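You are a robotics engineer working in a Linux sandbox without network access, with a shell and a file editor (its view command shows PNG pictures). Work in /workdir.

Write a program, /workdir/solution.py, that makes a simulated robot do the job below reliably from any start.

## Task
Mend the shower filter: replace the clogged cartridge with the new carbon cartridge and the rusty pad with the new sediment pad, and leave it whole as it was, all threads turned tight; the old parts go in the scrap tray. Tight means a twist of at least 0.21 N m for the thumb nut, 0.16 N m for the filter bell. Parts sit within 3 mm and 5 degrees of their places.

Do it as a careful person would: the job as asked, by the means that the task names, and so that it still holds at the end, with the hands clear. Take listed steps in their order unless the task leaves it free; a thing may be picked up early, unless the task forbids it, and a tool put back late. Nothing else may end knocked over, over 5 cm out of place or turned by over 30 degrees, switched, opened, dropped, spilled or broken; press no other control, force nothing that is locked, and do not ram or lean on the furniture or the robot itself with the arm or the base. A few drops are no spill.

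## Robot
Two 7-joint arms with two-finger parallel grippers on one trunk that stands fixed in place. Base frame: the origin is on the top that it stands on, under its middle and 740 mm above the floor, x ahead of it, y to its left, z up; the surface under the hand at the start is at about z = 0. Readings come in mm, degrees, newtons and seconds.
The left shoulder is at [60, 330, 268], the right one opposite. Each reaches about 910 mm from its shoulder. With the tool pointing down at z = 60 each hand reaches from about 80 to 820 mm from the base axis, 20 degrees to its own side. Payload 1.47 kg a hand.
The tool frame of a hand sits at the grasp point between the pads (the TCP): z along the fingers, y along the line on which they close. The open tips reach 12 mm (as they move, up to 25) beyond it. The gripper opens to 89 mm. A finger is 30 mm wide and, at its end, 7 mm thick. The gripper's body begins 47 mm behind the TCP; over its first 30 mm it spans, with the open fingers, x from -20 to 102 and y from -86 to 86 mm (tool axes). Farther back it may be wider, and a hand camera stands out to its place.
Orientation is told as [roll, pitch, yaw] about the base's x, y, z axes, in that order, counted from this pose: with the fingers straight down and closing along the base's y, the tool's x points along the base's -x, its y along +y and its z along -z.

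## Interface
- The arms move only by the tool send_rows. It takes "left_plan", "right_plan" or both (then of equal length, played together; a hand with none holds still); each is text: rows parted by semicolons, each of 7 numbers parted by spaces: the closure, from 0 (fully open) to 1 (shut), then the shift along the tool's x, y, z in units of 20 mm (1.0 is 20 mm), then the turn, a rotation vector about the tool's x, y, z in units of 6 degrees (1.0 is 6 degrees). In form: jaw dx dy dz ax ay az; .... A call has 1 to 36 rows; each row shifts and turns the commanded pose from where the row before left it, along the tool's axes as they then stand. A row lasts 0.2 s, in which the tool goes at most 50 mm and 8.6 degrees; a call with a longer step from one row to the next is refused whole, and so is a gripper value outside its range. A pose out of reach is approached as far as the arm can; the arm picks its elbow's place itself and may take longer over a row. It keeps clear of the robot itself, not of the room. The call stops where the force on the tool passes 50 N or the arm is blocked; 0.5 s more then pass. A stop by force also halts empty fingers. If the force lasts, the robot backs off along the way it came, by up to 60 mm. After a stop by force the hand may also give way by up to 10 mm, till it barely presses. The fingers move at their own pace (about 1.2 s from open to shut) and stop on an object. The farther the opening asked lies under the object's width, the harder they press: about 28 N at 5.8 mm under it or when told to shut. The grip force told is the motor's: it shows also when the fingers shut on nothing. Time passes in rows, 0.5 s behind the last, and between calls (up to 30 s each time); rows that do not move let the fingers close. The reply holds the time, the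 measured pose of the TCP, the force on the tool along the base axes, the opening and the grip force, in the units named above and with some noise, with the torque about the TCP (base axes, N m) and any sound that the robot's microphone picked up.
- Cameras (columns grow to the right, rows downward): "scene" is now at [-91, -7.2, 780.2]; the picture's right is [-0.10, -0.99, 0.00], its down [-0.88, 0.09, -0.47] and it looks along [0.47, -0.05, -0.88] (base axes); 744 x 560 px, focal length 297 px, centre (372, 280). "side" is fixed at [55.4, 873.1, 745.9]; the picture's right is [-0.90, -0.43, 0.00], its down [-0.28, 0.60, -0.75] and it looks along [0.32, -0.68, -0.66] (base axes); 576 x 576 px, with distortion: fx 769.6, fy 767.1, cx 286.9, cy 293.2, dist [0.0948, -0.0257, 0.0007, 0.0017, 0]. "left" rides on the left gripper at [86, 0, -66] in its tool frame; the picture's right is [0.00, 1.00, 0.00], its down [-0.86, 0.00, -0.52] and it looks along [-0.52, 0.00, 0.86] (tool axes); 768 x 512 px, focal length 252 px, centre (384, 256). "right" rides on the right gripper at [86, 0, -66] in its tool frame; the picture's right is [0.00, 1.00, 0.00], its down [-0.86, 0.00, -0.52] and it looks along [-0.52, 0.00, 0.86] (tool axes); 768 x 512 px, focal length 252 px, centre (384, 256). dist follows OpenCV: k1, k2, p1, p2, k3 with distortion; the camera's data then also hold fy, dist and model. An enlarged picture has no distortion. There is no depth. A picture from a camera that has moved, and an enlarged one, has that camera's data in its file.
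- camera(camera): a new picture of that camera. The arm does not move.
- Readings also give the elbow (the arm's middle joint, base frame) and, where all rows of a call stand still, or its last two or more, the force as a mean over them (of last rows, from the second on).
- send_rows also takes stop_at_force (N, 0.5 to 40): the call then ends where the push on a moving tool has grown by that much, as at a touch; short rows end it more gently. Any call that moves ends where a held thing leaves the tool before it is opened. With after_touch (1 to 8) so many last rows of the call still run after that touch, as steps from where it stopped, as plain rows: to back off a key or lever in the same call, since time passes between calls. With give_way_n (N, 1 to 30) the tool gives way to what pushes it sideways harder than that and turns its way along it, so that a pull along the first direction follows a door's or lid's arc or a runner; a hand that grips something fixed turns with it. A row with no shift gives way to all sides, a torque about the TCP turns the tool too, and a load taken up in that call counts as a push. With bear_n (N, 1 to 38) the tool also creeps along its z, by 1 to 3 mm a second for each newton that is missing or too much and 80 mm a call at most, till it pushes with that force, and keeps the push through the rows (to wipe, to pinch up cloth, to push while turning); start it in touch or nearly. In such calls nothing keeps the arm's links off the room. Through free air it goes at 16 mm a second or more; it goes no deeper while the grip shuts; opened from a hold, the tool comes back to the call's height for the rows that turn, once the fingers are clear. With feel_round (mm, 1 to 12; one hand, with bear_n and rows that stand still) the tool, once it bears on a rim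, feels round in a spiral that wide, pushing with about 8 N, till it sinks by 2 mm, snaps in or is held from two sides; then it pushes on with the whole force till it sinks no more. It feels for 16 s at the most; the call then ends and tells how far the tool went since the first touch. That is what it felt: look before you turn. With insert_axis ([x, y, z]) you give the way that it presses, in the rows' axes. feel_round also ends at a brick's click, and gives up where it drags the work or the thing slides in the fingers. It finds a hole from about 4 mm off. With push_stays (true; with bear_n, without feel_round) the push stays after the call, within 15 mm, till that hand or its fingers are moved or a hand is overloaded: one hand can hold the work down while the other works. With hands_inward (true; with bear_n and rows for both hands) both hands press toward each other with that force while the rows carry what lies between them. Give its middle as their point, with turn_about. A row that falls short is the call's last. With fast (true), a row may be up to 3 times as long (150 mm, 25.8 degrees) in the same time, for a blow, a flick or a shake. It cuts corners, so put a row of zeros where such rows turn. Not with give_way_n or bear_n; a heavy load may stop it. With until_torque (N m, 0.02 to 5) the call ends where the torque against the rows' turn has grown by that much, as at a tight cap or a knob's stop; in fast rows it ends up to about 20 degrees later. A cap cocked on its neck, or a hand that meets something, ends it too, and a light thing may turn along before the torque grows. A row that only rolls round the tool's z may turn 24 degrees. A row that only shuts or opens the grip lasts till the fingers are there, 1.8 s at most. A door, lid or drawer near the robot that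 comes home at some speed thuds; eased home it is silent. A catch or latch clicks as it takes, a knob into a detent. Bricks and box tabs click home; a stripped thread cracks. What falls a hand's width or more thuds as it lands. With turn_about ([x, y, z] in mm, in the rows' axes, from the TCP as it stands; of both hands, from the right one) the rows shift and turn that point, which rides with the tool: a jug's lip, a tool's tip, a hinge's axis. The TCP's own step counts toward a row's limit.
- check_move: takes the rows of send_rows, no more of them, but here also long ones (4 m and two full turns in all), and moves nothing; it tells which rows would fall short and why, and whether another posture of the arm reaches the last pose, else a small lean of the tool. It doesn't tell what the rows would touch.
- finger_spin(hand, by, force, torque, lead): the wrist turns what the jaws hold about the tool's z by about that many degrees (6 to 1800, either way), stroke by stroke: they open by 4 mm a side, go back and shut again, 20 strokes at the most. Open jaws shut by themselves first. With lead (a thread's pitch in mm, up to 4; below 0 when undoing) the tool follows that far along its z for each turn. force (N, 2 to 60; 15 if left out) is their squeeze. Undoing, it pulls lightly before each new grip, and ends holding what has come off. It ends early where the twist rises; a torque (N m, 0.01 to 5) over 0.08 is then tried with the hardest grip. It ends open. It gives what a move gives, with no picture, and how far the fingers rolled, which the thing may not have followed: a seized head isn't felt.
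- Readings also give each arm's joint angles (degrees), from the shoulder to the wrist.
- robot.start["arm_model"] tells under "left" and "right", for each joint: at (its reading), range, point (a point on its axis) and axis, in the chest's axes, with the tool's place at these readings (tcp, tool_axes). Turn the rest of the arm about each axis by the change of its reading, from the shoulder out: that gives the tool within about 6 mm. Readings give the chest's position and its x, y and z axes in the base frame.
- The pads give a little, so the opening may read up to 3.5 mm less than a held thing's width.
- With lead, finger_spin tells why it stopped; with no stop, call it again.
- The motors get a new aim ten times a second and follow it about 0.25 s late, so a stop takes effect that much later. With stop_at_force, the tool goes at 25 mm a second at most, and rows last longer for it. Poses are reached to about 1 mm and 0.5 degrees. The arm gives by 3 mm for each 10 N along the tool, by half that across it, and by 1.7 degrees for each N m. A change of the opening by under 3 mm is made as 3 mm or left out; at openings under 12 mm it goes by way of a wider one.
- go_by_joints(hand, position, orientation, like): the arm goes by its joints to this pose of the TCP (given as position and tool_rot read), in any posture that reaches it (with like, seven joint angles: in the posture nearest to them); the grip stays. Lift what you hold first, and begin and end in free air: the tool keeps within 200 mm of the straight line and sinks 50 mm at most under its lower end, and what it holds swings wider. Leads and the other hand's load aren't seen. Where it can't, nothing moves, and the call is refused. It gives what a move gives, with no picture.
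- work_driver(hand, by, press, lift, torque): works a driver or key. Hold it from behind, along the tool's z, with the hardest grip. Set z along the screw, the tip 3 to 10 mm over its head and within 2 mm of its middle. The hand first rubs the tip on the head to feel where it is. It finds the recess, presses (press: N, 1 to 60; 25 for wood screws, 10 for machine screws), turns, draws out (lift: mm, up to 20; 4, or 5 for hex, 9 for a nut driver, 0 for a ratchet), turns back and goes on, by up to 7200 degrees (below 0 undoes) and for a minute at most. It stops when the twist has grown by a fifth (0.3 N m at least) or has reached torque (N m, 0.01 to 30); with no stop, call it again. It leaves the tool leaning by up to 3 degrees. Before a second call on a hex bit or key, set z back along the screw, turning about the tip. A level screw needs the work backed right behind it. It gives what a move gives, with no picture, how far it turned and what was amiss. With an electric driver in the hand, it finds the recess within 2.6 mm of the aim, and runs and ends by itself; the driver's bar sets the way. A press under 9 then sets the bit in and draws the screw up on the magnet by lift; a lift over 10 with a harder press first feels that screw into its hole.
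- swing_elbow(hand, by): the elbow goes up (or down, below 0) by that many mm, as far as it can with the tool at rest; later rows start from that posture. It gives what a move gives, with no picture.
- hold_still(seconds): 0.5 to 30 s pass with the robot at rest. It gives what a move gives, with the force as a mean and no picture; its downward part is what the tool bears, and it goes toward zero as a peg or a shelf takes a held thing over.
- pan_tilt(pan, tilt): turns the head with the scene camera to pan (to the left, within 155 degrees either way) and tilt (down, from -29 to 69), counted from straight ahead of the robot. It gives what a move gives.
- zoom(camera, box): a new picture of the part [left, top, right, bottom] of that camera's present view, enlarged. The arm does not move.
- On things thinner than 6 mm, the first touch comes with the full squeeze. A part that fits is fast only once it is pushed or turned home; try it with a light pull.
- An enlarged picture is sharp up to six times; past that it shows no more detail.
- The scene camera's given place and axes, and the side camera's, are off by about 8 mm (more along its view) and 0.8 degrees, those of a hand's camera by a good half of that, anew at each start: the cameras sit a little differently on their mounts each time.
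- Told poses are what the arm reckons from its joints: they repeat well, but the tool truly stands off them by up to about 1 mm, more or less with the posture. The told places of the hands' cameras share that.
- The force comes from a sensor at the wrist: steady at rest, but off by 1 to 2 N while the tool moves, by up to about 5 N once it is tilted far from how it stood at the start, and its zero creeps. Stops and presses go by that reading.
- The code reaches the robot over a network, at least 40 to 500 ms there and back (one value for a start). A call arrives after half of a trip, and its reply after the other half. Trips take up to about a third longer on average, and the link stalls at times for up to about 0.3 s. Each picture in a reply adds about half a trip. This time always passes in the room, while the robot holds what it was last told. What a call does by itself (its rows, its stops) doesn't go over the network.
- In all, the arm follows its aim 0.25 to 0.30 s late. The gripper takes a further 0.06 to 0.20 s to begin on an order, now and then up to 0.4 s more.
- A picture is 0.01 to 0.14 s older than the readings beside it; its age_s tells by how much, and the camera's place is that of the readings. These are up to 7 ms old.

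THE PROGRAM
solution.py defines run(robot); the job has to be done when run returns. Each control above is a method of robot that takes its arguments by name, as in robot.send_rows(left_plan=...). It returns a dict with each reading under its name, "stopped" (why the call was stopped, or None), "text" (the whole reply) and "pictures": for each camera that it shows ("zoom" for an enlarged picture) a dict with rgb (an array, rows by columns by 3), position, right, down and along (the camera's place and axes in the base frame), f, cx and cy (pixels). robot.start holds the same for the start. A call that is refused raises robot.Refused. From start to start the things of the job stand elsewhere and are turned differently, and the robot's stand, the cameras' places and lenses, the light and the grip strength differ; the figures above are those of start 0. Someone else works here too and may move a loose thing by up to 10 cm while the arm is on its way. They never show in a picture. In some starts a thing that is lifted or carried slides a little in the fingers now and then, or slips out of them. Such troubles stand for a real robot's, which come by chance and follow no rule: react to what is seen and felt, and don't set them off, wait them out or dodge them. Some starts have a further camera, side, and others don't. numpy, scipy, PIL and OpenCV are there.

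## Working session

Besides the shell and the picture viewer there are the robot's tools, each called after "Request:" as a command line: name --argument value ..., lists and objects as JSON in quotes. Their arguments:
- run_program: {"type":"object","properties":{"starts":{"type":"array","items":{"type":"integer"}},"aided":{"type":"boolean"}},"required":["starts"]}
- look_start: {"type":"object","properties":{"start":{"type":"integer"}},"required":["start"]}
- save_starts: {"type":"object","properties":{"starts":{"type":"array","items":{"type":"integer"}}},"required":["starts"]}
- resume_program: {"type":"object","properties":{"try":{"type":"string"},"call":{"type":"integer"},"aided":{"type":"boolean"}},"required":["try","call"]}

Start 0 reads:
t: 0.0
left_position: [365.6, 139.8, 372.2]
left_tool_rot: [0.0, 0.0, 0.0]
left_contact_force: [0.1, -0.1, 0.0]
left_ft_torque: [0.02, 0.01, 0.0]
left_grip_width: 88.7
left_grip_force: 0.1
left_joint angles: [60.3, -24.3, -21.6, 114.9, -8.7, 87.8, -139.2]
left_elbow: [39.0, 406.0, 555.2]
right_position: [364.3, -144.3, 322.8]
right_tool_rot: [0.2, 0.0, 0.0]
right_contact_force: [0.0, 0.0, 0.0]
right_ft_torque: [-0.01, 0.0, 0.0]
right_grip_width: 88.7
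right_grip_force: 0.2
right_joint angles: [61.7, -26.7, -24.0, 124.4, -10.6, 80.3, -138.2]
right_elbow: [36.9, -418.9, 550.9]
chest position: [-0.0, -0.0, 268.0]
chest axes: [[1.0, 0.0004, 0.0], [-0.0004, 1.0, 0.0], [0.0, 0.0, 1.0]]
head pan, tilt: [-6.0, 61.9]
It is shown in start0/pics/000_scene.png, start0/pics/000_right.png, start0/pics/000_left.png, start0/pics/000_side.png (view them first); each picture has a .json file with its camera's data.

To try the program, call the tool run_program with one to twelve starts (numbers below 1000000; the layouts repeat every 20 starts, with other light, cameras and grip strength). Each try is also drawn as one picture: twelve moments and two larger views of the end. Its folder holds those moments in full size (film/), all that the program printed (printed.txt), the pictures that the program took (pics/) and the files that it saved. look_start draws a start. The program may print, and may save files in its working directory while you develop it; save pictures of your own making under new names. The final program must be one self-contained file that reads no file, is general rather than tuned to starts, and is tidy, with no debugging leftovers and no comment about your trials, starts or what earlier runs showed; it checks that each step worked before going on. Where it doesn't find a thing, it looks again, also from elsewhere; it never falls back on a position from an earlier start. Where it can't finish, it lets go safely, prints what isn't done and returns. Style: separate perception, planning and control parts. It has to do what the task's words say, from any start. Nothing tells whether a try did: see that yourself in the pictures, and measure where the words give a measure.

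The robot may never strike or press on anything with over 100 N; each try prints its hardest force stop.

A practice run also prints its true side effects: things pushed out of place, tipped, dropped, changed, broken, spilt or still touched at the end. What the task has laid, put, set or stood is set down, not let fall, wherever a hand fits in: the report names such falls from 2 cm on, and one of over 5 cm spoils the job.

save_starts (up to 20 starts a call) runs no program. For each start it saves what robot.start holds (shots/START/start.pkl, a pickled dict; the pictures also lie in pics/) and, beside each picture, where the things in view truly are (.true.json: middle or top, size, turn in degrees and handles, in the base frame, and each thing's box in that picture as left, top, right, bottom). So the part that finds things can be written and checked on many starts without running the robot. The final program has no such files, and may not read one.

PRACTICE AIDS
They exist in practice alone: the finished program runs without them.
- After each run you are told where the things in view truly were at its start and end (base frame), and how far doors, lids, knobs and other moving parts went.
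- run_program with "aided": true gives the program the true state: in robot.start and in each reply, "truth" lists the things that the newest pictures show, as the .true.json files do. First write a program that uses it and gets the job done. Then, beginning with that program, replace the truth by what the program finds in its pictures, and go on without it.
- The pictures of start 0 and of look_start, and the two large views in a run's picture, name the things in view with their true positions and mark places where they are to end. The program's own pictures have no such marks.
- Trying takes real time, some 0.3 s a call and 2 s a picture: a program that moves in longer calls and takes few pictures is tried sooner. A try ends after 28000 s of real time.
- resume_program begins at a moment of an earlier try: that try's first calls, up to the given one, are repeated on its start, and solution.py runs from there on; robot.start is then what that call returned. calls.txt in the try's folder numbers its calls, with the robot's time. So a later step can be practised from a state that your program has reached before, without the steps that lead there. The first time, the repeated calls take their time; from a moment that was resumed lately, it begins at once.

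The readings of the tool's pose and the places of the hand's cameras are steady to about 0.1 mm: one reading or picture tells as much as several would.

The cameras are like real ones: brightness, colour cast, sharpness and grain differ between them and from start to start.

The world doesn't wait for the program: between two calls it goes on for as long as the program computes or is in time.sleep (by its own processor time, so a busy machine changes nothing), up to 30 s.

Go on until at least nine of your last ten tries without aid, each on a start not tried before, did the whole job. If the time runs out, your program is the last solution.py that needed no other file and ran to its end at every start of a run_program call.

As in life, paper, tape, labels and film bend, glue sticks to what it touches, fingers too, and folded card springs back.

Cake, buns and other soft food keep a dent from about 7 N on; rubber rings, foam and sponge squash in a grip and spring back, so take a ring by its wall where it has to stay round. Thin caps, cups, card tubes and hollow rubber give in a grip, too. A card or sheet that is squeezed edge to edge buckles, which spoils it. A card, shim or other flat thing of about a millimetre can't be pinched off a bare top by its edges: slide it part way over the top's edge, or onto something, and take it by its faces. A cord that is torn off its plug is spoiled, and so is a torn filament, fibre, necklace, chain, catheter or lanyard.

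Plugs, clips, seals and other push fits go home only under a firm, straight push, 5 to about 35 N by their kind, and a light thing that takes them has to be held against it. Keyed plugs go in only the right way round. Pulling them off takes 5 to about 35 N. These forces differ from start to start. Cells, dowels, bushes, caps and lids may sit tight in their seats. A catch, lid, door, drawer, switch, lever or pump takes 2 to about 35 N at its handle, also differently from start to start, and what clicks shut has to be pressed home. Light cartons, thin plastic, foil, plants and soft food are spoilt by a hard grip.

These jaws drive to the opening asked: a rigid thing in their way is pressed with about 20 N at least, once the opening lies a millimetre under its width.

```bash
cd /workdir; ls -laR . | head -50; for f in start0/pics/*.json; do echo $f; cat $f; echo; done; nproc; free -g; python3 -c "import cv2,numpy,scipy;print(cv2.__version__,numpy.__version__,scipy.__version__)"
```

```text
.:
total 16
drwxr-xr-x  4 agent agent 4096 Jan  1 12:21 .
drwxr-xr-x 22 root  root  4096 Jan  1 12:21 ..
drwxr-xr-x  2 agent agent 4096 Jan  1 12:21 pics
drwxr-xr-x  3 agent agent 4096 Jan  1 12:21 start0

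./pics:
total 8
drwxr-xr-x 2 agent agent 4096 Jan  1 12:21 .
drwxr-xr-x 4 agent agent 4096 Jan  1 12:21 ..

./start0:
total 12
drwxr-xr-x 3 agent agent 4096 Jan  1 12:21 .
drwxr-xr-x 4 agent agent 4096 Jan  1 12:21 ..
drwxr-xr-x 2 agent agent 4096 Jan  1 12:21 pics

./start0/pics:
total 2272
drwxr-xr-x 2 agent agent   4096 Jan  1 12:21 .
drwxr-xr-x 3 agent agent   4096 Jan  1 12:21 ..
-rw-r--r-- 1 agent agent    189 Jan  1  1970 000_left.json
-rw-r--r-- 1 agent agent 551674 Jan  1  1970 000_left.png
-rw-r--r-- 1 agent agent    193 Jan  1  1970 000_right.json
-rw-r--r-- 1 agent agent 645598 Jan  1  1970 000_right.png
-rw-r--r-- 1 agent agent    195 Jan  1  1970 000_scene.json
-rw-r--r-- 1 agent agent 597886 Jan  1  1970 000_scene.png
-rw-r--r-- 1 agent agent    272 Jan  1  1970 000_side.json
-rw-r--r-- 1 agent agent 501895 Jan  1  1970 000_side.png
start0/pics/000_left.json
{"position": [279.3, 139.5, 438.8], "right": [0.0, 1.0, 0.0001], "down": [0.8561, -0.0001, 0.5167], "along": [0.5167, 0.0001, -0.8561], "f": 252.0, "cx": 384.0, "cy": 256.0, "age_s": 0.022}
start0/pics/000_right.json
{"position": [278.2, -144.3, 389.6], "right": [0.0008, 1.0, 0.0036], "down": [0.8559, -0.0026, 0.5172], "along": [0.5172, 0.0027, -0.8559], "f": 252.0, "cx": 384.0, "cy": 256.0, "age_s": 0.042}
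start0/pics/000_scene.json
{"position": [-91.0, -7.2, 780.2], "right": [-0.1034, -0.9946, 0.0], "down": [-0.8772, 0.0912, -0.4714], "along": [0.4689, -0.0487, -0.8819], "f": 297.3, "cx": 372.0, "cy": 280.0, "age_s": 0.055}
start0/pics/000_side.json
{"position": [55.4, 873.1, 745.9], "right": [-0.9026, -0.4305, 0.0], "down": [-0.2841, 0.5956, -0.7514], "along": [0.3234, -0.6782, -0.6599], "f": 769.6, "cx": 286.9, "cy": 293.2, "fy": 767.1, "dist": [0.0948, -0.0257, 0.0007, 0.0017, 0], "model": "radial", "age_s": 0.03}
2
               total        used        free      shared  buff/cache   available
Mem:               3           0           3           0           0           3
Swap:              0           0           0
4.12.0 2.3.5 1.16.1
```

View /workdir/start0/pics/000_scene.png

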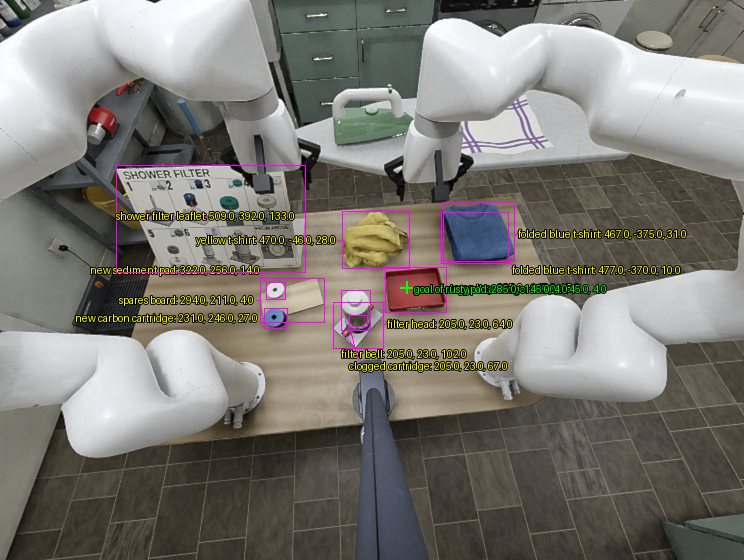

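View /workdir/start0/pics/000_right.png

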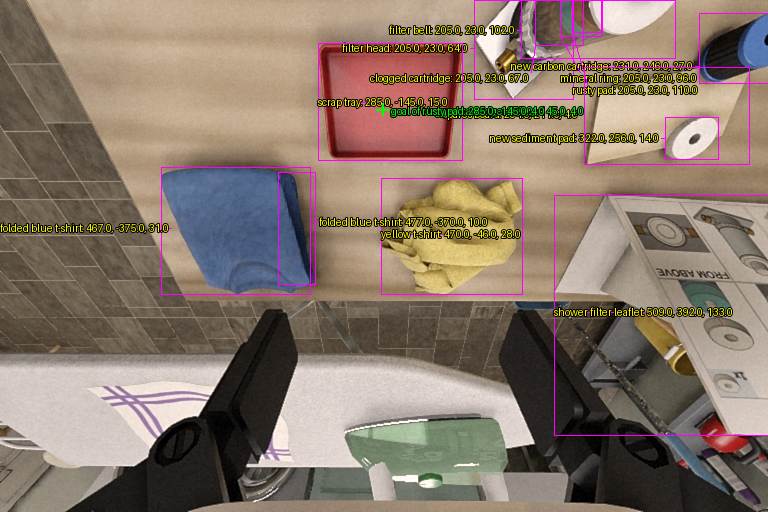

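View /workdir/start0/pics/000_left.png

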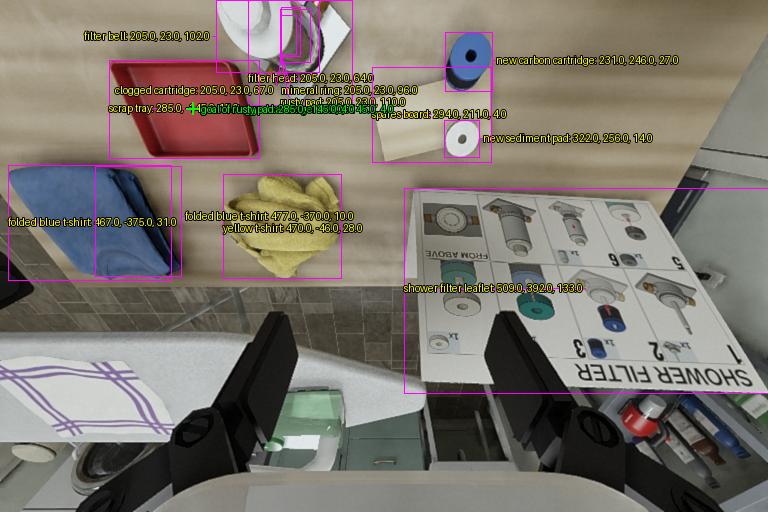

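View /workdir/start0/pics/000_side.png

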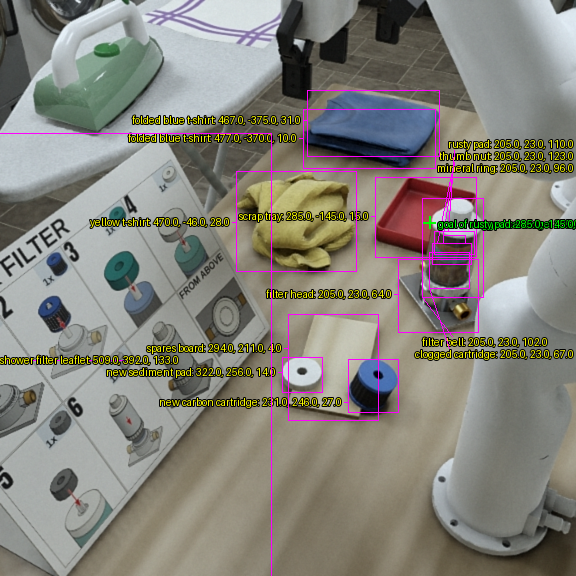

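Request:
save_starts --starts '[0,1,2,3,4,5,6,7,8,9,10,11,12,13,14,15,16,17,18,19]'

```text
shots/0: start.pkl, pics/000_scene.true.json, pics/000_right.true.json, pics/000_left.true.json, pics/000_side.true.json
shots/1: start.pkl, pics/000_scene.true.json, pics/000_right.true.json, pics/000_left.true.json, pics/000_side.true.json
shots/2: start.pkl, pics/000_scene.true.json, pics/000_right.true.json, pics/000_left.true.json, pics/000_side.true.json
shots/3: start.pkl, pics/000_scene.true.json, pics/000_right.true.json, pics/000_left.true.json, pics/000_side.true.json
shots/4: start.pkl, pics/000_scene.true.json, pics/000_right.true.json, pics/000_left.true.json, pics/000_side.true.json
shots/5: start.pkl, pics/000_scene.true.json, pics/000_right.true.json, pics/000_left.true.json, pics/000_side.true.json
shots/6: start.pkl, pics/000_scene.true.json, pics/000_right.true.json, pics/000_left.true.json, pics/000_side.true.json
shots/7: start.pkl, pics/000_scene.true.json, pics/000_right.true.json, pics/000_left.true.json, pics/000_side.true.json
shots/8: start.pkl, pics/000_scene.true.json, pics/000_right.true.json, pics/000_left.true.json, pics/000_side.true.json
shots/9: start.pkl, pics/000_scene.true.json, pics/000_right.true.json, pics/000_left.true.json, pics/000_side.true.json
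shots/10: start.pkl, pics/000_scene.true.json, pics/000_right.true.json, pics/000_left.true.json, pics/000_side.true.json
shots/11: start.pkl, pics/000_scene.true.json, pics/000_right.true.json, pics/000_left.true.json, pics/000_side.true.json
shots/12: start.pkl, pics/000_scene.true.json, pics/000_right.true.json, pics/000_left.true.json, pics/000_side.true.json
shots/13: start.pkl, pics/000_scene.true.json, pics/000_right.true.json, pics/000_left.true.json, pics/000_side.true.json
shots/14: start.pkl, pics/000_scene.true.json, pics/000_right.true.json, pics/000_left.true.json, pics/000_side.true.json
shots/15: start.pkl, pics/000_scene.true.json, pics/000_right.true.json, pics/000_left.true.json, pics/000_side.true.json
shots/16: start.pkl, pics/000_scene.true.json, pics/000_right.true.json, pics/000_left.true.json, pics/000_side.true.json
shots/17: start.pkl, pics/000_scene.true.json, pics/000_right.true.json, pics/000_left.true.json, pics/000_side.true.json
shots/18: start.pkl, pics/000_scene.true.json, pics/000_right.true.json, pics/000_left.true.json, pics/000_side.true.json
shots/19: start.pkl, pics/000_scene.true.json, pics/000_right.true.json, pics/000_left.true.json, pics/000_side.true.json
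```

```bash
cd /workdir; ls shots/0 shots/0/pics; cat shots/0/pics/000_side.true.json; echo; python3 -c "
import pickle
s=pickle.load(open('shots/0/start.pkl','rb'))
for k,v in s.items():
    if k=='pictures':
        for c,p in v.items(): print(c,{a:(b if a!='rgb' else b.shape) for a,b in p.items()})
    else: print(k,':',v)
"
```

```text
shots/0:
pics
start.pkl

shots/0/pics:
000_left.json
000_left.png
000_left.true.json
000_right.json
000_right.png
000_right.true.json
000_scene.json
000_scene.png
000_scene.true.json
000_side.json
000_side.png
000_side.true.json
{"time_s": 0.0, "things": [{"name": "filter head", "centre": [205.0, 23.0, 64.0], "size": [120.0, 84.0, 128.0], "yaw": -45.0, "tilt": 0, "foot_top_z": [0.0, 128.0], "box": [398, 259, 478, 332]}, {"name": "new carbon cartridge", "centre": [231.0, 246.0, 27.0], "size": [50.0, 48.0, 42.0], "yaw": -54.0, "tilt": 16, "foot_top_z": [-2.0, 56.0], "box": [348, 359, 398, 412]}, {"name": "mineral ring", "centre": [205.0, 23.0, 96.0], "size": [50.0, 48.0, 16.0], "yaw": -45.0, "tilt": 0, "foot_top_z": [88.0, 104.0], "box": [432, 243, 471, 264]}, {"name": "new sediment pad", "centre": [322.0, 256.0, 14.0], "size": [50.0, 48.0, 12.0], "yaw": 78.0, "tilt": 0, "foot_top_z": [8.0, 20.0], "box": [282, 357, 322, 392]}, {"name": "thumb nut", "centre": [205.0, 23.0, 123.0], "size": [30.0, 30.0, 14.0], "yaw": -45.0, "tilt": 0, "foot_top_z": [116.0, 130.0], "box": [443, 235, 465, 243]}, {"name": "filter bell", "centre": [205.0, 23.0, 102.0], "size": [68.0, 66.0, 131.0], "yaw": -45.0, "tilt": 0, "foot_top_z": [36.0, 167.0], "box": [422, 198, 483, 297]}, {"name": "clogged cartridge", "centre": [205.0, 23.0, 67.0], "size": [50.0, 48.0, 42.0], "yaw": -45.0, "tilt": 0, "foot_top_z": [46.0, 88.0], "box": [429, 252, 469, 288]}, {"name": "rusty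 pad", "centre": [205.0, 23.0, 110.0], "size": [50.0, 48.0, 12.0], "yaw": -45.0, "tilt": 0, "foot_top_z": [104.0, 116.0], "box": [434, 231, 474, 254]}, {"name": "scrap", "top": [285.0, -145.0, 4.0], "size": [154.0, 114.0], "yaw": -90.0}, {"name": "scrap tray", "centre": [285.0, -145.0, 15.0], "size": [160.0, 120.0, 30.0], "yaw": -90.0, "tilt": 0, "foot_top_z": [0.0, 30.0], "box": [375, 177, 476, 257]}, {"name": "yellow t-shirt", "centre": [470.0, -46.0, 28.0], "corners": [[379.0, 32.0, 13.0], [454.0, -156.0, 11.0], [587.0, -94.0, 7.0], [475.0, 54.0, 38.0]], "top_z": 73.0, "own_corners": [[407.0, -28.0, 2.0], [436.0, -115.0, 2.0], [466.0, -142.0, 1.0], [426.0, 36.0, 1.0]], "lies_open": 0.2, "neck": [570.0, -67.0, 2.0], "box": [236, 171, 356, 271]}, {"name": "spares board", "centre": [294.0, 211.0, 4.0], "size": [170.0, 90.0, 8.0], "yaw": -77.0, "tilt": 0, "foot_top_z": [0.0, 8.0], "box": [288, 314, 378, 420]}, {"name": "folded blue t-shirt", "centre": [467.0, -375.0, 31.0], "size": [189.0, 229.0, 21.0], "yaw": -89.0, "tilt": 0, "foot_top_z": [21.0, 42.0], "box": [307, 90, 439, 156]}, {"name": "folded blue t-shirt", "centre": [477.0, -370.0, 10.0], "size": [189.0, 229.0, 21.0], "yaw": -91.0, "tilt": 0, "foot_top_z": [-2.0, 22.0], "box": [303, 109, 435, 168]}, {"name": "shower filter leaflet", "centre": [509.0, 392.0, 133.0], "size": [420.0, 193.0, 265.0], "yaw": -93.0, "tilt": 0, "foot_top_z": [0.0, 265.0], "box": [-11, 133, 271, 583]}]}
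stopped : None
text : t: 0.0
left_position: [365.6, 139.8, 372.2]
left_tool_rot: [0.0, 0.0, 0.0]
left_contact_force: [0.1, -0.1, 0.0]
left_ft_torque: [0.02, 0.01, 0.0]
left_grip_width: 88.7
left_grip_force: 0.1
left_joint angles: [60.3, -24.3, -21.6, 114.9, -8.7, 87.8, -139.2]
left_elbow: [39.0, 406.0, 555.2]
right_position: [364.3, -144.3, 322.8]
right_tool_rot: [0.2, 0.0, 0.0]
right_contact_force: [0.0, 0.0, 0.0]
right_ft_torque: [-0.01, 0.0, 0.0]
right_grip_width: 88.7
right_grip_force: 0.2
right_joint angles: [61.7, -26.7, -24.0, 124.4, -10.6, 80.3, -138.2]
right_elbow: [36.9, -418.9, 550.9]
chest position: [-0.0, -0.0, 268.0]
chest axes: [[1.0, 0.0004, 0.0], [-0.0004, 1.0, 0.0], [0.0, 0.0, 1.0]]
head pan, tilt: [-6.0, 61.9]
t : 0.0
left_position : [365.6, 139.8, 372.2]
left_tool_rot : [0.0, 0.0, 0.0]
left_contact_force : [0.1, -0.1, 0.0]
left_ft_torque : [0.02, 0.01, 0.0]
left_grip_width : 88.7
left_grip_force : 0.1
left_joint angles : [60.3, -24.3, -21.6, 114.9, -8.7, 87.8, -139.2]
left_elbow : [39.0, 406.0, 555.2]
right_position : [364.3, -144.3, 322.8]
right_tool_rot : [0.2, 0.0, 0.0]
right_contact_force : [0.0, 0.0, 0.0]
right_ft_torque : [-0.01, 0.0, 0.0]
right_grip_width : 88.7
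right_grip_force : 0.2
right_joint angles : [61.7, -26.7, -24.0, 124.4, -10.6, 80.3, -138.2]
right_elbow : [36.9, -418.9, 550.9]
chest position : [-0.0, -0.0, 268.0]
chest axes : [[1.0, 0.0004, 0.0], [-0.0004, 1.0, 0.0], [0.0, 0.0, 1.0]]
head pan, tilt : [-6.0, 61.9]
scene {'position': array([-91. ,  -7.2, 780.2]), 'right': array([-0.1034, -0.9946,  0.    ]), 'down': array([-0.8772,  0.0912, -0.4714]), 'along': array([ 0.4689, -0.0487, -0.8819]), 'f': 297.3, 'cx': 372.0, 'cy': 280.0, 'age_s': 0.055, 'rgb': (560, 744, 3)}
right {'position': array([ 278.2, -144.3,  389.6]), 'right': array([8.0e-04, 1.0e+00, 3.6e-03]), 'down': array([ 0.8559, -0.0026,  0.5172]), 'along': array([ 0.5172,  0.0027, -0.8559]), 'f': 252.0, 'cx': 384.0, 'cy': 256.0, 'age_s': 0.042, 'rgb': (512, 768, 3)}
left {'position': array([279.3, 139.5, 438.8]), 'right': array([0.e+00, 1.e+00, 1.e-04]), 'down': array([ 8.561e-01, -1.000e-04,  5.167e-01]), 'along': array([ 5.167e-01,  1.000e-04, -8.561e-01]), 'f': 252.0, 'cx': 384.0, 'cy': 256.0, 'age_s': 0.022, 'rgb': (512, 768, 3)}
side {'position': array([ 55.4, 873.1, 745.9]), 'right': array([-0.9026, -0.4305,  0.    ]), 'down': array([-0.2841,  0.5956, -0.7514]), 'along': array([ 0.3234, -0.6782, -0.6599]), 'f': 769.6, 'cx': 286.9, 'cy': 293.2, 'fy': 767.1, 'dist': array([ 0.0948, -0.0257,  0.0007,  0.0017,  0.    ]), 'model': 'radial', 'age_s': 0.03, 'rgb': (576, 576, 3)}
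arm_model : {'left': {'at': [60.3, -24.33, -21.62, 114.95, -8.74, 87.85, -139.24], 'range': [[-175.0, 175.0], [-116.0, 118.0], [-175.0, 175.0], [-3.0, 181.0], [-175.0, 175.0], [-95.0, 178.0], [-175.0, 175.0]], 'point': [[60.0, 330.0, 0.0], [60.0, 330.0, 0.0], [0.2, 434.9, 267.0], [39.0, 405.8, 287.1], [308.1, 189.4, 351.0], [308.1, 189.4, 351.0], [365.7, 139.7, 254.0]], 'axis': [[0.0, 0.0, -1.0], [0.8686, 0.4955, 0.0], [0.2042, -0.3579, -0.9112], [0.6411, 0.7523, -0.1518], [-0.7569, 0.6525, 0.0371], [0.6529, 0.7574, 0.0], [-0.0003, 0.0003, 1.0]], 'slides': [False, False, False, False, False, False, False], 'tcp': [365.7, 139.7, 104.2], 'tool_axes': [[-1.0, 0.0001, -0.0003], [0.0001, 1.0, -0.0003], [0.0003, -0.0003, -1.0]]}, 'right': {'at': [61.71, -26.75, -24.01, 124.44, -10.59, 80.3, -138.16], 'range': [[-175.0, 175.0], [-116.0, 118.0], [-175.0, 175.0], [-3.0, 181.0], [-175.0, 175.0], [-95.0, 178.0], [-175.0, 175.0]], 'point': [[60.0, -330.0, 0.0], [60.0, -330.0, 0.0], [-2.5, -446.1, 261.7], [36.6, -418.5, 283.3], [307.4, -195.7, 301.5], [307.4, -195.7, 301.5], [364.1, -144.7, 204.7]], 'axis': [[0.0, 0.0, 1.0], [-0.8805, 0.474, 0.0], [-0.2133, -0.3963, 0.893], [-0.6321, 0.753, 0.1832], [0.7351, 0.6574, -0.1659], [-0.6664, 0.7456, 0.0019], [0.0006, 0.0032, -1.0]], 'slides': [False, False, False, False, False, False, False], 'tcp': [364.2, -144.3, 54.9], 'tool_axes': [[-1.0, 0.0009, -0.0006], [0.0009, 1.0, 0.0032], [0.0006, 0.0032, -1.0]]}}
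```

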